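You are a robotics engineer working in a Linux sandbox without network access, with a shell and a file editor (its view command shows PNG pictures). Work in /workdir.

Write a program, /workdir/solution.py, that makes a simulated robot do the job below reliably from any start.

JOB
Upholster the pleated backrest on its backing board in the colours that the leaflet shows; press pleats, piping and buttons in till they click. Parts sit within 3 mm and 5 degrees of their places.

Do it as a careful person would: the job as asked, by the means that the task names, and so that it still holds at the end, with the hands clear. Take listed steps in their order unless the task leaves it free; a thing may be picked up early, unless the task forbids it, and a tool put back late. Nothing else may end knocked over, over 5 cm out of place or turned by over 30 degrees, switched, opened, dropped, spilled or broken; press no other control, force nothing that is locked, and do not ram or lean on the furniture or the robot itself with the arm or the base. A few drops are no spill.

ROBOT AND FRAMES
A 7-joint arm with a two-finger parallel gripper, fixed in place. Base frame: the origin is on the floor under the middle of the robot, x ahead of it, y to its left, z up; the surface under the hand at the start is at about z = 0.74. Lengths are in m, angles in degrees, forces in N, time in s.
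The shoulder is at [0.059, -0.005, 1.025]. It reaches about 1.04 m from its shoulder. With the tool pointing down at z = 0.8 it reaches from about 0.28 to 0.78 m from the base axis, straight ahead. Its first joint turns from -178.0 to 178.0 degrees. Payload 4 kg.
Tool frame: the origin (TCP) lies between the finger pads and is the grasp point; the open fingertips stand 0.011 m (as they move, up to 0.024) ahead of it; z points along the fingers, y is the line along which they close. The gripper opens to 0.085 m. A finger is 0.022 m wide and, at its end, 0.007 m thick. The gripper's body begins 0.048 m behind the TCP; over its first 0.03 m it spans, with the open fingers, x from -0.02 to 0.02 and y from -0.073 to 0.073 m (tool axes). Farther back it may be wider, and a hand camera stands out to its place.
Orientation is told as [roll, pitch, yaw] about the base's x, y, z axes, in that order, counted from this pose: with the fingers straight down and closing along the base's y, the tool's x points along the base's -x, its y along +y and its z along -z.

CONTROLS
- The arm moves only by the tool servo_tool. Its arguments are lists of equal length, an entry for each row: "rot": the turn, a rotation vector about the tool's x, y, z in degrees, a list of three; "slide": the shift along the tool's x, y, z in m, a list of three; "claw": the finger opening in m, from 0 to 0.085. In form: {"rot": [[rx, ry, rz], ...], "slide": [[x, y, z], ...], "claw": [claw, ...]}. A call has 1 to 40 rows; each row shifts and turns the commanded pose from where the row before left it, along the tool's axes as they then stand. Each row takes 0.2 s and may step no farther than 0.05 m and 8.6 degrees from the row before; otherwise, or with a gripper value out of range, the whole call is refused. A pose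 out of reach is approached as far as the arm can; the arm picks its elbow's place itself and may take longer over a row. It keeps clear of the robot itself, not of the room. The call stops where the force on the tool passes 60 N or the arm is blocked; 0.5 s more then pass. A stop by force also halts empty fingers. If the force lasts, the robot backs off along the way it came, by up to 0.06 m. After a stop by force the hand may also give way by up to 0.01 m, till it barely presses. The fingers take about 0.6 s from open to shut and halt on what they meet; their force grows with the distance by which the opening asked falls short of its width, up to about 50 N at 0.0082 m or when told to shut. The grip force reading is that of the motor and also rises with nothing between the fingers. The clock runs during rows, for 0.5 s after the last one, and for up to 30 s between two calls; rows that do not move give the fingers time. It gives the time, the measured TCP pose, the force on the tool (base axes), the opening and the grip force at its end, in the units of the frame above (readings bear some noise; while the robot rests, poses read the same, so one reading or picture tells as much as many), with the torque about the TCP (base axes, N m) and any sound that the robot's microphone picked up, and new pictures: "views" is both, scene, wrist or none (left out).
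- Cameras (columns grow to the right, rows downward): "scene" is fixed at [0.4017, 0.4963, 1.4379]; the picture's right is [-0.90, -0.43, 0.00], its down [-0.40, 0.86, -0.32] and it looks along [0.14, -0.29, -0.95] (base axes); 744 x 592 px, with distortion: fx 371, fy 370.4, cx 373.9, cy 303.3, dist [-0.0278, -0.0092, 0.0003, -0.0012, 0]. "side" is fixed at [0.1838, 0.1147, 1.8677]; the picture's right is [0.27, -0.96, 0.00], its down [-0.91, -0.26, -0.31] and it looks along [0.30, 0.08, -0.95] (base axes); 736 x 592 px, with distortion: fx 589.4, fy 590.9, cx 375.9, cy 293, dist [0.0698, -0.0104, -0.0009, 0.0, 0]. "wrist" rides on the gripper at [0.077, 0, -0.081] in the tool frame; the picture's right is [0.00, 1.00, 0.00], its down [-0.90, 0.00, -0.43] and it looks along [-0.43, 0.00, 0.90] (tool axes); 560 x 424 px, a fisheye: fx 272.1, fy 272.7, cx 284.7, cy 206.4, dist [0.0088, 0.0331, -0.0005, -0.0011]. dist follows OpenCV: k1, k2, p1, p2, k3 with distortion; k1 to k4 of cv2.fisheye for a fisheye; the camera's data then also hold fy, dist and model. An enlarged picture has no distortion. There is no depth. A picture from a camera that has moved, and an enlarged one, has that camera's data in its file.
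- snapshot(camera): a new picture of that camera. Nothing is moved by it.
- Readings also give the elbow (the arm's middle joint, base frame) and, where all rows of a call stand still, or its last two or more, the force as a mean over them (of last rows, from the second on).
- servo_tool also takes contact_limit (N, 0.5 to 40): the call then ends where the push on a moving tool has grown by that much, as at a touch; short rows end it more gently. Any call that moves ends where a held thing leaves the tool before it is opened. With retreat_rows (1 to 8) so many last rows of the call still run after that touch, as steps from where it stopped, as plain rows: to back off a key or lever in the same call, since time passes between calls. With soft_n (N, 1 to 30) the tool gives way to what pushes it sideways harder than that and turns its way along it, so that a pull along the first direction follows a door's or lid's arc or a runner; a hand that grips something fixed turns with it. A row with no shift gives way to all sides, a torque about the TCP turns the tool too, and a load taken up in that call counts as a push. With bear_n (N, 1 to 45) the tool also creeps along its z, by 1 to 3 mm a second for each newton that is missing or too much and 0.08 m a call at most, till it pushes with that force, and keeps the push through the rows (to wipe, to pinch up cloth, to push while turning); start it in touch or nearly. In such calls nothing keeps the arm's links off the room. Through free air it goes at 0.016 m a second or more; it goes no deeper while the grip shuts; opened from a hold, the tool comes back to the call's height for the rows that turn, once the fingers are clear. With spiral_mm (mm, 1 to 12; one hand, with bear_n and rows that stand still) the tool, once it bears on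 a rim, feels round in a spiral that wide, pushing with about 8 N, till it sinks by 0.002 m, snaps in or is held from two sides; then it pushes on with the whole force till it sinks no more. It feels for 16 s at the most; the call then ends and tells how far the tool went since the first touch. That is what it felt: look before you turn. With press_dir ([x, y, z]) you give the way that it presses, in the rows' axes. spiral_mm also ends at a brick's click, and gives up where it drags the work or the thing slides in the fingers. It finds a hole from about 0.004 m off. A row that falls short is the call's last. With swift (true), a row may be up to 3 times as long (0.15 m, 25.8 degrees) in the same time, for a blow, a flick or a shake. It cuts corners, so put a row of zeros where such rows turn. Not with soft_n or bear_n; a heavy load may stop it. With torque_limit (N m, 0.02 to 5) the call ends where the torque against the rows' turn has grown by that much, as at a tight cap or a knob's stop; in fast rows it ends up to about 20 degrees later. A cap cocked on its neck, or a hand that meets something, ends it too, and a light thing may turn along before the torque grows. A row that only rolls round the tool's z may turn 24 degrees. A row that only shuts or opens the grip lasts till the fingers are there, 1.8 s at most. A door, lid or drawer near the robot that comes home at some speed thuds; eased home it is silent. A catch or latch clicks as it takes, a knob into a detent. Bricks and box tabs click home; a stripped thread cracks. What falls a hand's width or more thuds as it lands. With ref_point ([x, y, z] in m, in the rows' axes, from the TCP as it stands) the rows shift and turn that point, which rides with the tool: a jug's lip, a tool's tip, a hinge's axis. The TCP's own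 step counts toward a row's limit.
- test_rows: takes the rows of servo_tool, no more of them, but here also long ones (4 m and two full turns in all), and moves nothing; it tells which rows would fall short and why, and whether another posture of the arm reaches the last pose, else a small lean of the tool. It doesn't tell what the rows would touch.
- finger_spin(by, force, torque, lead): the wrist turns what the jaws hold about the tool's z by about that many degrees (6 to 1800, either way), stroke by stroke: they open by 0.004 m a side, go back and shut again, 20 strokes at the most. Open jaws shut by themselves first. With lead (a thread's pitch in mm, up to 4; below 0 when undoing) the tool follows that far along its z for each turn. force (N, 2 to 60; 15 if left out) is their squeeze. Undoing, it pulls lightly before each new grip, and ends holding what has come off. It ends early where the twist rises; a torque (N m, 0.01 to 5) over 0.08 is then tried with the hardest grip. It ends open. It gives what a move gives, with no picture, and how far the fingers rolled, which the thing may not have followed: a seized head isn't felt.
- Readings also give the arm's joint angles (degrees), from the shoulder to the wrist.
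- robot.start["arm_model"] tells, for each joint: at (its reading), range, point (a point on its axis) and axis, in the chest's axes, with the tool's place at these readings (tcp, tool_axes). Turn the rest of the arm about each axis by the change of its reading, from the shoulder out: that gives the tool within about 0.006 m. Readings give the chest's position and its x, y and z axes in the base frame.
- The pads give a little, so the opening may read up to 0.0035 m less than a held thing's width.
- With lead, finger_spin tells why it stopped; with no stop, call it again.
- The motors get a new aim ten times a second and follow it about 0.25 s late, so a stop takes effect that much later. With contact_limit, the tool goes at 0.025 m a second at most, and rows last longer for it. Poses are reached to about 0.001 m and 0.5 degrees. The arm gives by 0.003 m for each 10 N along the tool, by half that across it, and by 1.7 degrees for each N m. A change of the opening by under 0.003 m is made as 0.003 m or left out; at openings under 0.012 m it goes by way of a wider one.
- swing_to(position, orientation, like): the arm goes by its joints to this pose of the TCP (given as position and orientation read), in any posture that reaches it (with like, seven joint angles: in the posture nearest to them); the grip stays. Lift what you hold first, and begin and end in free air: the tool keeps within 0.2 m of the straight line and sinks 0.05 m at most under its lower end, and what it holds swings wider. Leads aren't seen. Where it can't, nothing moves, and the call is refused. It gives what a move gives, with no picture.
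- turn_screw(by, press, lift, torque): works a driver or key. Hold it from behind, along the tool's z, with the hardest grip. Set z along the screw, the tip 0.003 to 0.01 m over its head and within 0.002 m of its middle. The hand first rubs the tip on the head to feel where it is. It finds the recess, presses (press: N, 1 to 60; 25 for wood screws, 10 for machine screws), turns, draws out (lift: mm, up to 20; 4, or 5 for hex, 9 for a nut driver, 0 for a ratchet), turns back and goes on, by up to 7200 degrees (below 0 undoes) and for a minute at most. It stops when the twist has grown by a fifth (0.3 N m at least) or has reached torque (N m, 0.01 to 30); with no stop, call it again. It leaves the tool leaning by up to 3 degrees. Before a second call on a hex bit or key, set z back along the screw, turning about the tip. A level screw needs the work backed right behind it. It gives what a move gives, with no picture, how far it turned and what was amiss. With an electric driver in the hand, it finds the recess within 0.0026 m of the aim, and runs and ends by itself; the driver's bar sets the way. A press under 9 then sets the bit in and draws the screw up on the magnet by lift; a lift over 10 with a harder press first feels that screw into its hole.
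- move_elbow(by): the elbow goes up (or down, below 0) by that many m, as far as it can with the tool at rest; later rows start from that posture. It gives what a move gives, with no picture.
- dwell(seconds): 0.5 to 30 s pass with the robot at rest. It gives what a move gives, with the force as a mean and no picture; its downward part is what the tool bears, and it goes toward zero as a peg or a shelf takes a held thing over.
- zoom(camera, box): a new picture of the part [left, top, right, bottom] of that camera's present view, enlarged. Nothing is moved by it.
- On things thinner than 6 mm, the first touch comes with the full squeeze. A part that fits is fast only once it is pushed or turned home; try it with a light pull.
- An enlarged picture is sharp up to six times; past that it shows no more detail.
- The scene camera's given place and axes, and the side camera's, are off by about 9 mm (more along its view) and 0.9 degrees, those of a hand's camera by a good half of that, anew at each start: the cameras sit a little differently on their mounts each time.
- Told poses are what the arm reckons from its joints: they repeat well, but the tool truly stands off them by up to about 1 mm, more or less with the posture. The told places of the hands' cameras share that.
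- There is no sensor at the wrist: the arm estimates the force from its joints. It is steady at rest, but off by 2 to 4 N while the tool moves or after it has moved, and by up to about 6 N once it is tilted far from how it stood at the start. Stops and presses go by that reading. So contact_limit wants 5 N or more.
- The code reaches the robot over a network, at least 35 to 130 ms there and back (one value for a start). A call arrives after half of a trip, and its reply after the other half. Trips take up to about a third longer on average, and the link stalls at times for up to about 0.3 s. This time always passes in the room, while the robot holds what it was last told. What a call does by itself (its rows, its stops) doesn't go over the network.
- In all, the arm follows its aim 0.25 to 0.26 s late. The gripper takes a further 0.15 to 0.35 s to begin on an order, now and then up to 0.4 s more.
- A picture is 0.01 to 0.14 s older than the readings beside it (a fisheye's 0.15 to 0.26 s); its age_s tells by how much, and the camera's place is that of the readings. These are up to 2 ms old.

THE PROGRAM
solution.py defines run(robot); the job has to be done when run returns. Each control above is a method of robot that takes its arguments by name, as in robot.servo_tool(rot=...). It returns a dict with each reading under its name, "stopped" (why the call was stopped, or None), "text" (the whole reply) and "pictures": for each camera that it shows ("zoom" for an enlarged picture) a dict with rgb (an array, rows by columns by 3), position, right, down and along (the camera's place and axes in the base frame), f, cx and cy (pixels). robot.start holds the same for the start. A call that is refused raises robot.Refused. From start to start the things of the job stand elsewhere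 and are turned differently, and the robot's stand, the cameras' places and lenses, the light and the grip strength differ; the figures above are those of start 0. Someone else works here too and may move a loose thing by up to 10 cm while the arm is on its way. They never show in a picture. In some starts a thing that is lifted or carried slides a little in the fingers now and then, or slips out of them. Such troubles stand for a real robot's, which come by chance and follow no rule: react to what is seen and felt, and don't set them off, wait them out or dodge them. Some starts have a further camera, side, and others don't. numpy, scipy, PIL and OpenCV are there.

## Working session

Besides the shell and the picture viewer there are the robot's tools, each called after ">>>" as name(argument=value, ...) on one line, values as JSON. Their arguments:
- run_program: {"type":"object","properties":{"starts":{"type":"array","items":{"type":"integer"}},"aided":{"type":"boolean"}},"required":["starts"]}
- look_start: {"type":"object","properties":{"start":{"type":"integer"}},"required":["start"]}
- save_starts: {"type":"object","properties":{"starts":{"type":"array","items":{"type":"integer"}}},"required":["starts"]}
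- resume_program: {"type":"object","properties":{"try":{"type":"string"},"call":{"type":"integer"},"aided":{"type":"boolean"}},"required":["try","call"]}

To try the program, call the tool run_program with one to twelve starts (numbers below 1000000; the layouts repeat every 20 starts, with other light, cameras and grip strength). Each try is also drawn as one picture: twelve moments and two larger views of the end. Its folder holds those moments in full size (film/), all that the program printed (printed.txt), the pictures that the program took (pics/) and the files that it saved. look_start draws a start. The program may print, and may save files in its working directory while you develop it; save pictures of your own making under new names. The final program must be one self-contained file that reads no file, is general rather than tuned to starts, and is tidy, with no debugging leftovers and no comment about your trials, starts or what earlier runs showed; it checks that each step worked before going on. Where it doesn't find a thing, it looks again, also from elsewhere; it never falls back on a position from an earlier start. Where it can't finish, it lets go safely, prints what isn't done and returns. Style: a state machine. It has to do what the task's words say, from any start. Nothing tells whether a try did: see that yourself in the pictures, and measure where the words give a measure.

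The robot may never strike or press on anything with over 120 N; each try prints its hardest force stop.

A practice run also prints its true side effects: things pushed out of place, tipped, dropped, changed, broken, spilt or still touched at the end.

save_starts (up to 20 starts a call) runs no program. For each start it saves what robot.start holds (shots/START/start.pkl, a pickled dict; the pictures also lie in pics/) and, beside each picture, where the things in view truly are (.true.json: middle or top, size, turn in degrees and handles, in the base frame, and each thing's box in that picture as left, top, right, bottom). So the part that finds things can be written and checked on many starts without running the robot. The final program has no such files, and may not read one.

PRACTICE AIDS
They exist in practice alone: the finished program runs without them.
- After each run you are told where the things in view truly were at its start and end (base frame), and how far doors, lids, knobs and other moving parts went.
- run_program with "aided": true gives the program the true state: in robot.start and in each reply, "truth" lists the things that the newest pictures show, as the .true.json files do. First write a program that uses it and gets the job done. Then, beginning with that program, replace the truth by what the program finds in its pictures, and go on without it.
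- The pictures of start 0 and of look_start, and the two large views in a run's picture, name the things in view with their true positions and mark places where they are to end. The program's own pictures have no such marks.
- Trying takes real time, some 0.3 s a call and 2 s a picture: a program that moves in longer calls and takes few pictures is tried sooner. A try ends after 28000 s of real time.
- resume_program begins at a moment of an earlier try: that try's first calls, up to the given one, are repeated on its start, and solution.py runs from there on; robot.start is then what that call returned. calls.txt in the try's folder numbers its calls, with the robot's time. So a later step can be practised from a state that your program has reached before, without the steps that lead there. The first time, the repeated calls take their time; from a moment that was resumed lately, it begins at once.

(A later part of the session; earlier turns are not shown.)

```bash
cd /workdir && ls && wc -l src/*.py && cat src/a_geometry.py src/b_arm.py
```

```text
ba0.py
build.py
cstat.py
dev.py
devtools.py
exp_button.py
kin.py
lib0.py
lib1.py
lib2.py
mock.py
montage.py
pics
runs
shots
solution.py
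src
start0
t1.py
t10.py
t11.py
t12.py
t13.py
t14.py
t15.py
t16.py
t17.py
t18.py
t19.py
t2.py
t3.py
t4.py
t5.py
t6.py
t7.py
t8.py
t9.py
v
x_survey.py
  105 src/a_geometry.py
  186 src/b_arm.py
  119 src/c_view.py
  103 src/d_board.py
  158 src/e_things.py
  160 src/f_find.py
  144 src/g_relief.py
  112 src/h_pilot.py
  297 src/i_plan.py
 1384 total
"""Upholsters the pleated backrest: pleats, piping, bolsters and buttons, in the leaflet's order."""
import copy
import functools
import heapq
import itertools

import cv2
import numpy as np
from scipy import ndimage
from scipy.optimize import least_squares
from scipy.spatial import ConvexHull
from scipy.spatial.transform import Rotation

# ---------------------------------------------------------------------------------------------
# Geometry.  Lengths are in m and angles in degrees; a pose is a 4 x 4 matrix in the base frame.
# ---------------------------------------------------------------------------------------------

X, Y, Z = np.eye(3)
TOOL_DOWN = np.diag([-1.0, 1.0, -1.0])


def unit(v):
    return np.asarray(v, float) / (np.linalg.norm(v) + 1e-12)


def pose(position=(0, 0, 0), axes=np.eye(3)):
    result = np.eye(4)
    result[:3, :3], result[:3, 3] = axes, position
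    return result


def shift(*by):
    return pose(np.ravel(by))


def turn(axis, degrees):
    return pose(axes=cv2.Rodrigues(unit(axis) * np.radians(degrees))[0])


def turn_about(point, axis, degrees):
    return shift(point) @ turn(axis, degrees) @ shift(np.negative(point))


def raised(frame, by):
    return shift(0, 0, by) @ frame


def nudge(step):
    """The pose made of a shift step[:3] and a rotation vector step[3:] in radians."""
    return pose(step[:3], Rotation.from_rotvec(step[3:6]).as_matrix())


def inverse(frame):
    return pose(-frame[:3, :3].T @ frame[:3, 3], frame[:3, :3].T)


def apply(frame, points):
    return np.asarray(points, float) @ frame[:3, :3].T + frame[:3, 3]


def rotation_between(a, b):
    """The rotation vector, in a's axes and in radians, that turns pose a into pose b."""
    return Rotation.from_matrix(a[:3, :3].T @ b[:3, :3]).as_rotvec()


def angle_between(a, b):
    return np.degrees(np.arccos(np.clip(unit(a) @ unit(b), -1, 1)))


def heading(v):
    return np.degrees(np.arctan2(v[1], v[0]))


def blend(a, b, share):
    axes = a[:3, :3] @ Rotation.from_rotvec(share * rotation_between(a, b)).as_matrix()
    return pose(a[:3, 3] + share * (b[:3, 3] - a[:3, 3]), axes)


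def frame_from(position, x, z):
    """The pose at position whose z axis is z and whose x axis lies nearest to x."""
    z = unit(z)
    x = unit(x - z * np.dot(x, z))
    return pose(position, np.column_stack([x, np.cross(z, x), z]))


def grid(*ranges):
    return np.stack(np.meshgrid(*ranges, indexing="ij"), -1)


def skin(corners, step):
    """Points, at most step apart, on the faces of a solid with these 2 x 2 x 2 corners."""
    points = np.reshape(corners, (2, 2, 2, 3))
    for axis in range(3):
        first, last = np.take(points, [0], axis), np.take(points, [1], axis)
        count = int(np.ceil(np.linalg.norm(last - first, axis=-1).max() / step)) + 1
        points = first + np.linspace(0, 1, count).reshape([-1 if k == axis else 1 for k in range(4)]) * (last - first)
    outside = np.ones(points.shape[:3], bool)
    outside[1:-1, 1:-1, 1:-1] = False
    return points[outside]


class Trouble(Exception):
    """A step did not work out; the text says which."""


# ---------------------------------------------------------------------------------------------
# The arm
# ---------------------------------------------------------------------------------------------

ROW_SHIFT, ROW_TURN, MOST_ROWS = 0.045, 8.0, 40
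WRIST_TO_TCP, ARM_LENGTH = 0.309, 0.728
OPEN = 0.085


def tip_reach(opening):
    """How far the fingertips stand ahead of the TCP at this opening."""
    return np.sqrt(0.0575 ** 2 - (opening / 2 - 0.0057) ** 2) - 0.0335


def finger_pieces(opening):
    """The corners of convex pieces, in the tool's frame, that make up the fingers and the palm."""
    inner, tip = opening / 2, tip_reach(opening)
    sections = [(tip, 0.011, inner, inner + 0.0075), (tip - 0.012, 0.011, inner, inner + 0.009),
                (tip - 0.036, 0.0135, inner, inner + 0.026), (tip - 0.046, 0.0195, inner, inner + 0.032),
                (-0.05, 0.02, 0.0, max(inner + 0.032, 0.056)), (-0.078, 0.02, 0.0, max(inner + 0.03, 0.062))]
    return [np.array([[x, side * y, z] for z, half, near, far in pair for x in (-half, half) for y in (near, far)])
            for pair in zip(sections, sections[1:]) for side in (-1, 1)]


class Kinematics:
    """The arm's model, used to tell beforehand which poses and paths it can take."""

    def __init__(self, start):
        model, chest = start["arm_model"], np.array(start["chest position"])
        self.zero, self.range = np.radians(model["at"]), np.radians(model["range"])
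        self.points = np.array(model["point"]) + chest
        self.axes = np.array([unit(axis) for axis in model["axis"]])
        self.cross = np.array([np.cross(axis, -np.eye(3)) for axis in self.axes])
        self.tool = pose(np.array(model["tcp"]) + chest, np.array(model["tool_axes"]).T)
        self.shoulder = self.points[1] * [1, 0, 1]

    def forward(self, joints):
        """The tool's pose, and a point on each joint's axis with its direction."""
        angle = (joints - self.zero)[:, None, None]
        turns = np.eye(3) + np.sin(angle) * self.cross + (1 - np.cos(angle)) * self.cross @ self.cross
        axes, origin, points, directions = np.eye(3), np.zeros(3), [], []
        for point, axis, step in zip(self.points, self.axes, turns):
            points.append(axes @ point + origin)
            directions.append(axes @ axis)
            axes = axes @ step
            origin = points[-1] - axes @ point
        return pose(origin, axes) @ self.tool, np.array(points), np.array(directions)

    def follow(self, goal, joints, steps=12):
        """Joint angles near these that reach goal, or None."""
        low, high = self.range[:, 0] + 0.04, self.range[:, 1] - 0.04
        for count in range(steps):
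            tool, points, axes = self.forward(joints)
            miss = np.r_[goal[:3, 3] - tool[:3, 3], 0.3 * tool[:3, :3] @ rotation_between(tool, goal)]
            if np.linalg.norm(miss) < 0.001 and count >= steps // 4:
                return joints
            jacobian = np.vstack([np.cross(axes, tool[:3, 3] - points).T, 0.3 * axes.T])
            solver = jacobian.T @ np.linalg.inv(jacobian @ jacobian.T + 1e-4 * np.eye(6))
            wish = np.maximum(0, low + 0.4 - joints) - np.maximum(0, joints - high + 0.4)
            wish[2] -= 0.15 * joints[2]
            step = solver @ miss + (wish - solver @ jacobian @ wish) * (count < 0.7 * steps)
            joints = np.clip(joints + step / max(1, np.abs(step).max() / 0.3), low, high)
        return None

    def strain(self, joints):
        """Zero for an easy posture; it grows as the elbow swings out or a joint nears its stop."""
        room = np.minimum(joints - self.range[:, 0], self.range[:, 1] - joints)
        return abs(joints[2]) + 4 * np.maximum(0, 0.4 - room).sum() + 3 * max(0, 0.35 - abs(joints[5]))

    def in_reach(self, goal, spare=0.0):
        return 0.27 < np.linalg.norm(goal[:3, 3] - WRIST_TO_TCP * goal[:3, 2] - self.shoulder) < ARM_LENGTH - spare

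    def posture(self, goal):
        """The easiest joint angles that reach goal, or None."""
        if not self.in_reach(goal):
            return None
        wrist = goal[:3, 3] - WRIST_TO_TCP * goal[:3, 2] - self.shoulder
        seed = np.array([np.arctan2(wrist[1], wrist[0]), 0.7, 0, 1.4, 0, 1.0, 0])
        roll = rotation_between(self.forward(seed)[0], goal)[2]
        roll *= np.sign(self.axes[6] @ self.tool[:3, 2])
        rolls = [roll] if abs(roll) < 1.8 else [2.3, -2.3]
        found = [self.follow(goal, np.r_[seed[:6], last], 40) for last in rolls]
        return min((joints for joints in found if joints is not None), key=self.strain, default=None)

    def track(self, path, joints):
        """The postures along a path of poses, or None where the arm cannot follow it."""
        postures = []
        for goal in path:
            reached = self.follow(goal, joints)
            if reached is None or np.abs(reached - joints).max() > 0.9:
                return None
            joints = reached
            postures.append(joints)
        return postures


def line(start, goal, step=ROW_SHIFT):
    """Poses from start (left out) to goal, close enough for one row each."""
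    rows = max(np.linalg.norm(goal[:3, 3] - start[:3, 3]) / step,
               np.degrees(np.linalg.norm(rotation_between(start, goal))) / ROW_TURN)
    rows = max(1, int(np.ceil(rows)))
    return [blend(start, goal, (row + 1) / rows) for row in range(rows)]


def sweep(start, goal, corners, long_way):
    """Poses from start over the corners to goal, spinning about the vertical one way or the other."""
    twist = Rotation.from_matrix(goal[:3, :3] @ start[:3, :3].T).as_quat()
    spin = (np.degrees(2 * np.arctan2(twist[2], twist[3])) + 180) % 360 - 180
    spin -= 360 * np.sign(spin) * long_way
    leant = turn(Z, -spin) @ goal
    stops = np.array([start[:3, 3], *corners, goal[:3, 3]])
    length = np.r_[0, np.cumsum(np.linalg.norm(np.diff(stops, axis=0), axis=1) + 1e-9)]
    angle = np.hypot(spin, np.degrees(np.linalg.norm(rotation_between(start, leant))))
    rows = int(np.ceil(max(length[-1] / ROW_SHIFT, angle / ROW_TURN)))
    return [pose([np.interp(share * length[-1], length, axis) for axis in stops.T],
                 (turn(Z, share * spin) @ blend(start, leant, share))[:3, :3])
            for share in np.linspace(0, 1, rows + 1)[1:]]


class Arm:
    """Sends motions to the robot and keeps its latest readings."""

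    def __init__(self, robot):
        self.robot, self.model, self.claw = robot, Kinematics(robot.start), OPEN
        self.snaps = 0
        self.read(robot.start)

    def read(self, reply):
        lean = Rotation.from_euler("xyz", reply["orientation"], degrees=True).as_matrix()
        self.tool = pose(reply["position"], lean @ TOOL_DOWN)
        self.joints = np.radians(reply["joint angles"])
        self.gap, self.force = reply["finger_gap"], np.array(reply["wrist_force"])
        self.stopped = reply["stopped"]
        self.snaps += "snap" in reply["text"]
        trace(self, reply)  # DEV

    def run(self, path, claw=None, rest=0, **options):
        """Follows a path of poses, then stands still for so many rows.  False if it was stopped."""
        self.claw = self.claw if claw is None else float(np.clip(claw, 0, OPEN))
        path = list(path) + [path[-1]] * rest
        while path:
            rows, path = path[:MOST_ROWS], path[MOST_ROWS:]
            steps = [inverse(a) @ b for a, b in zip([self.tool] + rows, rows)]
            if np.linalg.norm(steps[0][:3, 3]) > 0.049 or np.linalg.norm(rotation_between(self.tool, rows[0])) > 0.148:
                path = line(self.tool, rows[0]) + rows[1:] + path
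                continue
            self.read(self.robot.servo_tool(
                rot=[np.degrees(rotation_between(np.eye(4), step)).round(4).tolist() for step in steps],
                slide=[step[:3, 3].round(6).tolist() for step in steps], claw=[self.claw] * len(steps), **options))
            if self.stopped:
                return False
        return True

    def move(self, goal, claw=None, rest=0, step=ROW_SHIFT, **options):
        return self.run(line(self.tool, goal, step), claw, rest, **options)

    def settle(self, goal):
        """Moves to goal and takes up what the arm falls short by."""
        if not self.move(goal, rest=1):
            return False
        return self.miss(goal) < 0.0005 or self.move(goal, rest=1)

    def feel(self, goal, limit=6):
        """Moves gently to goal; True if something was touched on the way."""
        return not self.move(goal, step=0.005, contact_limit=limit)

    def set_fingers(self, opening):
        self.run([self.tool], opening)

    def bear(self, force, rows=5, **options):
        self.run([self.tool] * rows, bear_n=force, **options)

    def swing(self, goal, joints):
        lean = Rotation.from_matrix(goal[:3, :3] @ TOOL_DOWN).as_euler("xyz", degrees=True)
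        try:
            self.read(self.robot.swing_to(position=goal[:3, 3].tolist(), orientation=lean.tolist(),
                                          like=np.degrees(joints).tolist()))
        except self.robot.Refused:
            return False
        return not self.stopped

    def miss(self, goal):
        """How far the tool is from goal, a turn counting as the shift it gives 0.1 m away."""
        return np.linalg.norm(goal[:3, 3] - self.tool[:3, 3]) + 0.1 * np.linalg.norm(rotation_between(self.tool, goal))
```

```bash
cd /workdir && cat src/c_view.py src/d_board.py src/e_things.py
```

```text
# ---------------------------------------------------------------------------------------------
# Pictures
# ---------------------------------------------------------------------------------------------

CAMERA_ON_TOOL = frame_from([0.077, 0, -0.081], Y, [-0.43, 0, 0.903])


class View:
    """One picture with its camera; for the hand camera also the tool's pose and the finger gap."""

    def __init__(self, picture, tool=None, gap=None):
        self.rgb = np.asarray(picture["rgb"], np.float32)
        self.told = pose(picture["position"] if tool is None else (tool @ CAMERA_ON_TOOL)[:3, 3],
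                         np.column_stack([picture[k] for k in ("right", "down", "along")]))
        self.focal = np.array([picture["f"], picture.get("fy", picture["f"])])
        self.centre = np.array([picture["cx"], picture["cy"]])
        self.lens = np.r_[picture.get("dist", []), np.zeros(5)][:5]
        self.fisheye = picture.get("model") == "fisheye"
        self.tool, self.gap, self.camera = tool, gap, self.told
        self.layers = {}

    def remount(self, mount):
        """Corrects the hand camera's place by its mounting error, a pose in the tool's frame."""
        self.camera = self.tool @ mount @ inverse(self.tool) @ self.told

    def project(self, points):
        """Pixel (column, row) of each point; far outside the picture for points that it cannot show."""
        seen = (np.asarray(points, float) - self.camera[:3, 3]) @ self.camera[:3, :3]
        k, off = self.lens, np.hypot(seen[..., 0], seen[..., 1]) + 1e-12
        angle = np.arctan2(off, seen[..., 2])
        if self.fisheye:
            a2 = angle ** 2
            radius = angle * (1 + a2 * (k[0] + a2 * (k[1] + a2 * (k[2] + a2 * k[3]))))
        else:
            radius = np.tan(np.minimum(angle, 1.0))
            radius = radius * (1 + k[0] * radius ** 2 + k[1] * radius ** 4)
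        pixels = seen[..., :2] * (radius / off)[..., None] * self.focal + self.centre
        return np.where((angle < (1.15 if self.fisheye else 1.0))[..., None], pixels, -1e4)

    def sample(self, layer, points, outside=0.0):
        """The values of a per-pixel layer where these points (rows x columns x 3) are seen."""
        pixels = self.project(points).astype(np.float32)
        return cv2.remap(layer, pixels, None, cv2.INTER_LINEAR, borderValue=[outside] * 4)

    def shows(self, points, border=2):
        pixels = self.project(points)
        return np.all((pixels > border) & (pixels < np.array(self.rgb.shape[1::-1]) - border), -1)

    def cover(self, clouds, grow):
        """A layer that is 1 wherever one of these convex clouds of points is seen, grown by some pixels."""
        layer = np.zeros(self.rgb.shape[:2], np.uint8)
        for cloud in clouds:
            pixels = self.project(cloud)
            pixels = pixels[np.abs(pixels).max(1) < 5000]
            if len(pixels) > 2:
                cv2.fillConvexPoly(layer, cv2.convexHull(pixels.round().astype(np.int32)), 1)
        return np.float32(cv2.dilate(layer, disc(grow)))

    def classify(self, tint, table=None):
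        """Makes a layer for each colour, from the table's tint, and one for what the hand leaves in sight.
        Off the table, given as points on it, only what is brighter than the floor counts as white."""
        rgb = cv2.GaussianBlur(self.rgb, (0, 0), 0.7)
        red, blue = np.moveaxis(np.float32(chroma(rgb) - tint), -1, 0)
        light, lit = rgb[..., 1], ramp(rgb.max(-1), 18, 32)
        green = ramp(np.hypot(red, blue), 0.14, 0.08) * lit
        wood = ramp(red, 0.2, 0.32) * ramp(blue, 0, -0.08) * ramp(red, 0.95, 0.75) * lit
        known = light[green + wood > 0.8]
        level = np.percentile(known, 60) if len(known) > 0.02 * light.size else 130
        plain = np.maximum(ramp(np.hypot(red - 0.22, blue - 0.1), 0.16, 0.08), ramp(rgb.min(-1), 215, 240))
        white = ramp(light / level, 0.55, 0.95)
        if table is not None:
            off = self.cover([table], 0) + green == 0
            floor = np.percentile(light[off], 85) if off.sum() > 500 else level
            white = np.where(off, ramp(light / floor, 1.03, 1.18), white)
        hand = self.cover([apply(self.tool, piece) for piece in finger_pieces(self.gap)], self.focal[0] / 90)
        self.layers = {
            "green": green, "wood": wood,
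            "white": np.float32(plain * white),
            "grey": plain * ramp(light / level, 0.25, 0.45) * ramp(light / level, 1.45, 1.25),
            "blue": ramp(blue, 0.22, 0.42) * ramp(red, -0.45, -0.25) * lit,
            "teal": ramp(red, -0.12, -0.42) * ramp(blue, 0, 0.1) * lit,
            "red": ramp(red, 0.5, 0.85) * ramp(blue, -0.2, -0.05) * lit,
            "sight": (1 - hand) * np.float32(ndimage.maximum_filter(self.rgb.max(-1), 5) > 6)}


def ramp(values, zero, one):
    return np.clip((values - zero) / (one - zero), 0, 1)


def disc(radius):
    return cv2.getStructuringElement(cv2.MORPH_ELLIPSE, (2 * int(radius) + 1,) * 2)


def plane(frame, xs, ys, z=0.0):
    """A raster of points in the frame's plane at height z."""
    return apply(frame, grid(xs, ys, [z])[:, :, 0])


def chroma(rgb):
    """The logarithms of red over green and blue over green, which shade leaves much as they are."""
    logs = np.log(rgb + 5)
    return logs[..., ::2] - logs[..., 1:2]


def commonest(colours, red_range, blue_range):
    """The commonest chroma within these ranges, or None if there is hardly any."""
    counts, reds, blues = np.histogram2d(*colours.T, bins=40, range=[red_range, blue_range])
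    if counts.sum() < 0.01 * len(colours) + 1:
        return None
    i, j = np.unravel_index(ndimage.gaussian_filter(counts, 1.5).argmax(), counts.shape)
    near = np.linalg.norm(colours - [reds[i], blues[j]], axis=1) < 0.06
    return np.median(colours[near], 0)


def table_chroma(views):
    pixels = np.concatenate([cv2.blur(view.rgb, (3, 3))[::3, ::3].reshape(-1, 3) for view in views])
    return commonest(chroma(pixels[pixels[:, 1] > 60]), (-0.45, -0.1), (-0.3, 0.03))


# ---------------------------------------------------------------------------------------------
# The backing board.  Its frame lies on its face: x away from the robot, y along its long sides.
# ---------------------------------------------------------------------------------------------

TABLE_Z, BOARD_Z = 0.740, 0.752
BOARD_HALF = np.array([0.128, 0.160])
BOARD_HOLES = np.array([[x, y, 0] for x in (-0.098, 0.098) for y in (-0.1, 0, 0.1)])


def spot_board(views):
    """The board's rough frame, as a wooden rectangle on the green top, or None."""
    cell = 0.006
    xs, ys = np.arange(-0.3, 1.1, cell), np.arange(-1.0, 1.0, cell)
    points = plane(np.eye(4), xs, ys, BOARD_Z)
    wood, green = np.zeros((2, len(xs), len(ys)), np.float32)
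    for view in views:
        table = table_chroma([view])
        if table is not None:
            rgb = view.sample(cv2.blur(view.rgb, (3, 3)), points)
            tint, lit = chroma(rgb) - table, rgb[..., 1] > 60
            wood += lit & (tint[..., 0] > 0.28) & (tint[..., 0] < 0.8) & (tint[..., 1] < -0.1)
            green += lit & (np.linalg.norm(tint, axis=-1) < 0.1)
    wood, green = np.minimum(wood, 1), np.minimum(green, 1)
    around = grid(*[np.arange(-42, 43) * cell] * 2)
    best, board = 0.5, None
    for yaw in range(0, 180, 3):
        beyond = (np.abs(around @ turn(Z, yaw)[:2, :2]) - BOARD_HALF).max(-1)
        face, rim = np.float32(beyond < 0), np.float32((beyond > 0.004) & (beyond < 0.03))
        face, rim = face / face.sum(), rim / rim.sum()
        score = cv2.filter2D(wood, -1, face - rim) + cv2.filter2D(green, -1, 0.6 * rim - 2 * face)
        i, j = np.unravel_index(score.argmax(), score.shape)
        if score[i, j] > best:
            centre = np.array([xs[i], ys[j], BOARD_Z])
            away = turn(Z, yaw)[:3, 0] @ centre > 0
            best, board = score[i, j], shift(centre) @ turn(Z, yaw if away else yaw + 180)
    return board


def dark_spots(view, frame, near, within, radius=0.0035):
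    """Round dark holes in the frame's plane, no farther than within from near, the clearest first."""
    cell = 0.00025 if within < 0.02 else 0.0005
    steps = np.arange(-within - 3 * radius, within + 3 * radius, cell)
    points = plane(frame @ shift(near), steps, steps)
    light = view.sample(view.rgb[..., 0], points)
    off = np.linalg.norm(grid(*[np.arange(-int(2.2 * radius / cell), int(2.2 * radius / cell) + 1) * cell] * 2), axis=-1)
    core, ring = np.float32(off < 0.7 * radius), np.float32((off > 1.5 * radius) & (off < 2.1 * radius))
    inner = cv2.filter2D(light, -1, core / core.sum())
    outer = cv2.erode(cv2.blur(light, (5, 5)), ring.astype(np.uint8))
    contrast = (outer - inner) / (outer + 20)
    peaks = (contrast > 0.25) & (contrast == ndimage.maximum_filter(contrast, len(off)))
    half, spots = len(off) // 2, []
    for i, j in sorted(np.argwhere(peaks), key=lambda peak: -contrast[tuple(peak)]):
        if min(i, j) >= half and max(i, j) < len(steps) - half:
            window = np.s_[i - half:i + half + 1, j - half:j + half + 1]
            darkness = (np.median(light[window][ring > 0]) - light[window]) / (outer[i, j] - inner[i, j])
            weight = np.clip(2.5 * darkness - 0.75, 0, 1) * (off < 1.6 * radius)
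            spots.append(np.tensordot(weight, points[window], 2) / weight.sum())
    return spots


def match_holes(view, board, within):
    """The board's holes in this view: the numbers of those found, and their pixels."""
    found = [(number, spot) for number, hole in enumerate(BOARD_HOLES)
             for spot in dark_spots(view, board, hole, within)[:3]]
    holes = BOARD_HOLES[[number for number, _ in found]] @ [1, 1j, 0]
    spots = np.array([apply(inverse(board), spot) @ [1, 1j, 0] for _, spot in found])
    best = []
    for a, b in itertools.combinations(range(len(found)), 2):
        stretch = (spots[a] - spots[b]) / (holes[a] - holes[b]) if holes[a] != holes[b] else 0
        if abs(stretch - 1) < 5 * within:
            misses = np.abs(spots[a] + stretch * (holes - holes[a]) - spots)
            best = max(best, [found[k] for k in np.flatnonzero(misses < 0.002 + 0.1 * within)], key=len)
    return [number for number, _ in best], view.project(np.reshape([spot for _, spot in best], (-1, 3)))


def calibrate(views, board):
    """Fits the hand camera's mounting error and the board's frame to the holes seen in these views,
    allowing each view the small error of the arm's own reckoning.  None if they do not agree."""
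    def place(values):
        mount = CAMERA_ON_TOOL @ nudge(values[:6]) @ inverse(CAMERA_ON_TOOL)
        for view, error in zip(views, values[9:].reshape(-1, 6)):
            view.remount(nudge(error) @ mount)
        return mount, board @ nudge([values[6], values[7], 0, 0, 0, values[8]])

    def misses(values):
        frame = place(values)[1]
        return np.concatenate([(view.project(apply(frame, BOARD_HOLES[numbers])) - pixels).ravel() / 0.3
                               for view, (numbers, pixels) in zip(views, matches)] + [values / spread])

    spread = np.r_[[0.01] * 3, [0.012] * 3, [1] * 3, ([0.0008] * 3 + [0.002] * 3) * len(views)]
    values = np.zeros(len(spread))
    for within in (0.035, 0.012):
        frame = place(values)[1]
        matches = [match_holes(view, frame, within) for view in views]
        matches = [(numbers, pixels) if len(numbers) > 2 and (within < 0.02 or not view.fisheye) else ([], np.zeros((0, 2)))
                   for view, (numbers, pixels) in zip(views, matches)]
        if sum(len(numbers) > 0 for numbers, _ in matches) < 2:
            return None
        values = least_squares(misses, values, loss="soft_l1", x_scale=np.minimum(spread, 0.01), max_nfev=25).x
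    note("calibration", values[:6], "views", np.abs(values[9:].reshape(-1, 6)[:, :3]).max(1), [len(n) for n, _ in matches])  # DEV
    return place(values) if np.median(np.abs(misses(values))) < 2 else None


# ---------------------------------------------------------------------------------------------
# The things on the bench.  A part's z axis is its upright as it sits on the board; a long
# part's x axis runs along it; a button's origin is the middle of its head's rim.
# ---------------------------------------------------------------------------------------------

class Piece:
    """A convex piece of one colour."""

    def __init__(self, colour, points):
        self.colour, self.points = colour, np.reshape(points, (-1, 3))
        self.low, self.high = self.points.min(0), self.points.max(0)


def block(colour, size, centre=(0, 0, 0), rounding=0.0):
    octant = np.array([unit(step) for step in itertools.product(range(5), repeat=3) if sum(step) == 4])
    corner = np.array(size) / 2 - rounding + rounding * (octant if rounding else octant[:1])
    return Piece(colour, [corner * signs + centre for signs in itertools.product((-1, 1), repeat=3)])


def lathe(colour, *rings):
    angles = np.radians(np.arange(0, 360, 12))
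    return Piece(colour, [[[radius * np.cos(a), radius * np.sin(a), z] for a in angles] for radius, z in rings])


@functools.lru_cache(None)
def shape_of(kind, colour):
    if kind == "pleat":
        return [block(colour, (0.14, 0.046, 0.03), (0, 0, 0.003), 0.011), block(None, (0.136, 0.042, 0.006), (0, 0, -0.015))]
    if kind == "bolster":
        return [block(colour, (0.3, 0.05, 0.034), (0, 0, 0.003), 0.011), block(None, (0.296, 0.046, 0.006), (0, 0, -0.017))]
    if kind == "strip":
        return [block(colour, (0.134, 0.013, 0.013), (0, 0, 0.01), 0.004), block("grey", (0.134, 0.008, 0.02), (0, 0, -0.0065))]
    if kind == "button":
        return [lathe(colour, (0.011, -0.004), (0.011, 0.003), (0.0085, 0.006), (0.004, 0.0077)),
                lathe("white", (0.003, -0.004), (0.003, -0.049), (0.0015, -0.052))]
    if kind == "holder":
        return [block(colour, (0.124, 0.068, 0.05))]
    if kind == "rack":
        return [block(colour, (0.328, 0.068, 0.006))] + [
            block(None, (0.14, 0.0145, 0.005), (x, y, 0.0055)) for x in (-0.086, 0.086) for y in (-0.022, 0.022)]
    if kind == "leaflet":
        return [Piece(colour, skin([[[[x, y, z] for x in xs] for y in (-0.235, 0.235)]
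                                    for z, xs in ((0, (0, 0.34)), (0.29, (0.165, 0.175)))], 0.03))]
    return [block(colour, (*2 * BOARD_HALF, 0.012), (0, 0, -0.006)), block(None, (0.14, 0.26, 0.005), (0, 0, 0.0025))] + [
        block(None, (0.008, 0.008, 0.006), (x, y, 0.003)) for x in (-0.098, 0.098) for y in (-0.13, 0.13)] + [
        block(None, (0.036, 0.022, 0.018), (x, y, -0.003)) for x in (-0.088, 0.088) for y in (-0.165, 0.165)]


class Thing:
    def __init__(self, kind, colour, frame):
        self.kind, self.colour, self.frame = kind, colour, frame
        self.pieces = shape_of(kind, colour)
        self.half = (self.pieces[0].high - self.pieces[0].low) / 2
        self.points = np.concatenate([skin(grid(*zip(piece.low, piece.high)), 0.012) for piece in self.pieces])

    def at(self, frame):
        moved = copy.copy(self)
        moved.frame = frame
        return moved

    def clouds(self):
        return [apply(self.frame, piece.points) for piece in self.pieces]

    def heights(self):
        """The heights of its lowest and its highest point."""
        z = np.concatenate(self.clouds())[:, 2]
        return z.min(), z.max()

    def resting_on(self, level):
        return self.at(raised(self.frame, level - self.heights()[0]))

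    def spans(self, point, margin):
        """Whether the point lies over or under the main piece, or within the margin of that."""
        rim = cv2.convexHull(np.float32(self.clouds()[0][:, :2]))
        return cv2.pointPolygonTest(rim, (float(point[0]), float(point[1])), True) > -margin

    @property
    def centre(self):
        return self.frame[:3, 3]


def outlines(view, thing, count=48):
    """For each coloured piece: its colour, points on its outline in this view, and their outward directions."""
    eye = view.camera[:3, 3]
    screen = inverse(frame_from(eye, view.camera[:3, 0], thing.centre - eye))
    result, front = [], None
    for piece, cloud in zip(thing.pieces, thing.clouds()):
        seen = apply(screen, cloud)
        if piece.colour is None or seen[:, 2].min() < 0.005:
            continue
        flat = np.float32(seen[:, :2] / seen[:, 2:])
        ring = cv2.convexHull(flat, returnPoints=False).ravel()
        ring = np.r_[ring, ring[0]]
        length = np.r_[0, np.cumsum(np.linalg.norm(np.diff(cloud[ring], axis=0), axis=1) ** 0.8)]
        marks = (np.arange(count) + 0.5) / count * length[-1]
        points = np.column_stack([np.interp(marks, length, axis) for axis in cloud[ring].T])
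        along = np.diff(cloud[ring], axis=0)[np.searchsorted(length, marks) - 1]
        outward = np.cross(along, points - eye)
        outward /= np.linalg.norm(outward, axis=1, keepdims=True) + 1e-12
        if front is None:
            front, shown = flat[ring], np.ones(count, bool)
        else:
            seen = apply(screen, points)
            shown = np.array([cv2.pointPolygonTest(front, (float(x / z), float(y / z)), True) * z < -0.001
                              for x, y, z in seen])
        result.append((piece.colour, points[shown], outward[shown]))
    return result


def find_edges(view, thing, reach):
    """Rows of: an outline point, its outward direction, how far out the picture's edge lies, that
    edge's clarity from 0 to 1, and a pixel's size there."""
    rows = [np.zeros((0, 9))]
    for colour, points, outward in outlines(view, thing):
        pixel = np.linalg.norm(points - view.camera[:3, 3], axis=1) / view.focal[0]
        if len(points):
            width = max(0.001, 1.6 * pixel.mean(), reach / 5)
            half = int(np.ceil(3 * reach / width)) + 1
            steps = (np.arange(-half - 3, half + 3) + 0.5) * width / 3
            across = points[:, None] + outward[:, None] * steps[:, None]
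            total = np.pad(np.cumsum(view.sample(view.layers[colour], across), 1), ((0, 0), (1, 0)))
            drop = (2 * total[:, 3:-3] - total[:, :-6] - total[:, 6:]) / 3
            sight = view.sample(view.layers["sight"], across)
            drop *= ndimage.minimum_filter1d(sight, 8, 1)[:, 3:-2] > 0.9
            offsets = np.arange(-half, half + 1) * width / 3
            best = np.argmax((drop * np.exp(-0.7 * (offsets / reach) ** 2))[:, 1:-1], 1) + 1
            before, peak, after = (drop[np.arange(len(best)), best + k] for k in (-1, 0, 1))
            fine = np.clip((after - before) / (2 * np.maximum(2 * peak - before - after, 0.02)), -1, 1)
            found = np.column_stack([points, outward, offsets[best] + fine * width / 3, np.clip(peak, 0, 1), pixel])
            rows.append(found[sight[:, half:half + 6].min(1) > 0.9])
    return np.concatenate(rows)


def support(view, thing):
    """For each outline point in sight, from 0 to 1, how well the picture bears it out."""
    offset, clarity, pixel = find_edges(view, thing, 0.003)[:, 6:].T
    return ramp(clarity, 0.15, 0.5) * ramp(np.abs(offset) / (0.0008 + pixel), 1.6, 0.8)


def fit(views, thing, spread, axes=np.eye(3), reach=0.01):
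    """The thing moved so that its outline lies on the edges in these views.  spread tells how far
    it may plausibly be off, along (mm) and about (degrees) the three given axes."""
    spread = np.r_[np.array(spread[:3]) / 1000, np.radians(spread[3:])]
    anchor, step, fitted = pose(thing.centre, axes), np.zeros(6), thing
    for within in np.maximum(reach * np.array([1, 1, 0.6, 0.35, 0.2, 0.1, 0.1]), 0.002):
        edges = np.concatenate([find_edges(view, fitted, within) for view in views])
        points, outward, (offset, clarity, pixel) = edges[:, :3], edges[:, 3:6], edges[:, 6:].T
        slopes = np.hstack([outward @ axes, np.cross(points - fitted.centre, outward) @ axes])
        change = np.zeros(6)
        for tolerance in (within, within / 2, within / 4):
            weight = clarity ** 2 / (0.0005 + pixel) ** 2 / (1 + ((offset - slopes @ change) / (tolerance + pixel / 2)) ** 2) ** 2
            change = np.linalg.solve(slopes.T * weight @ slopes + np.diag(spread ** -2),
                                     slopes.T * weight @ offset - step / spread ** 2)
        step += change
        fitted = thing.at(anchor @ nudge(step) @ inverse(anchor) @ thing.frame)
    return fitted
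```

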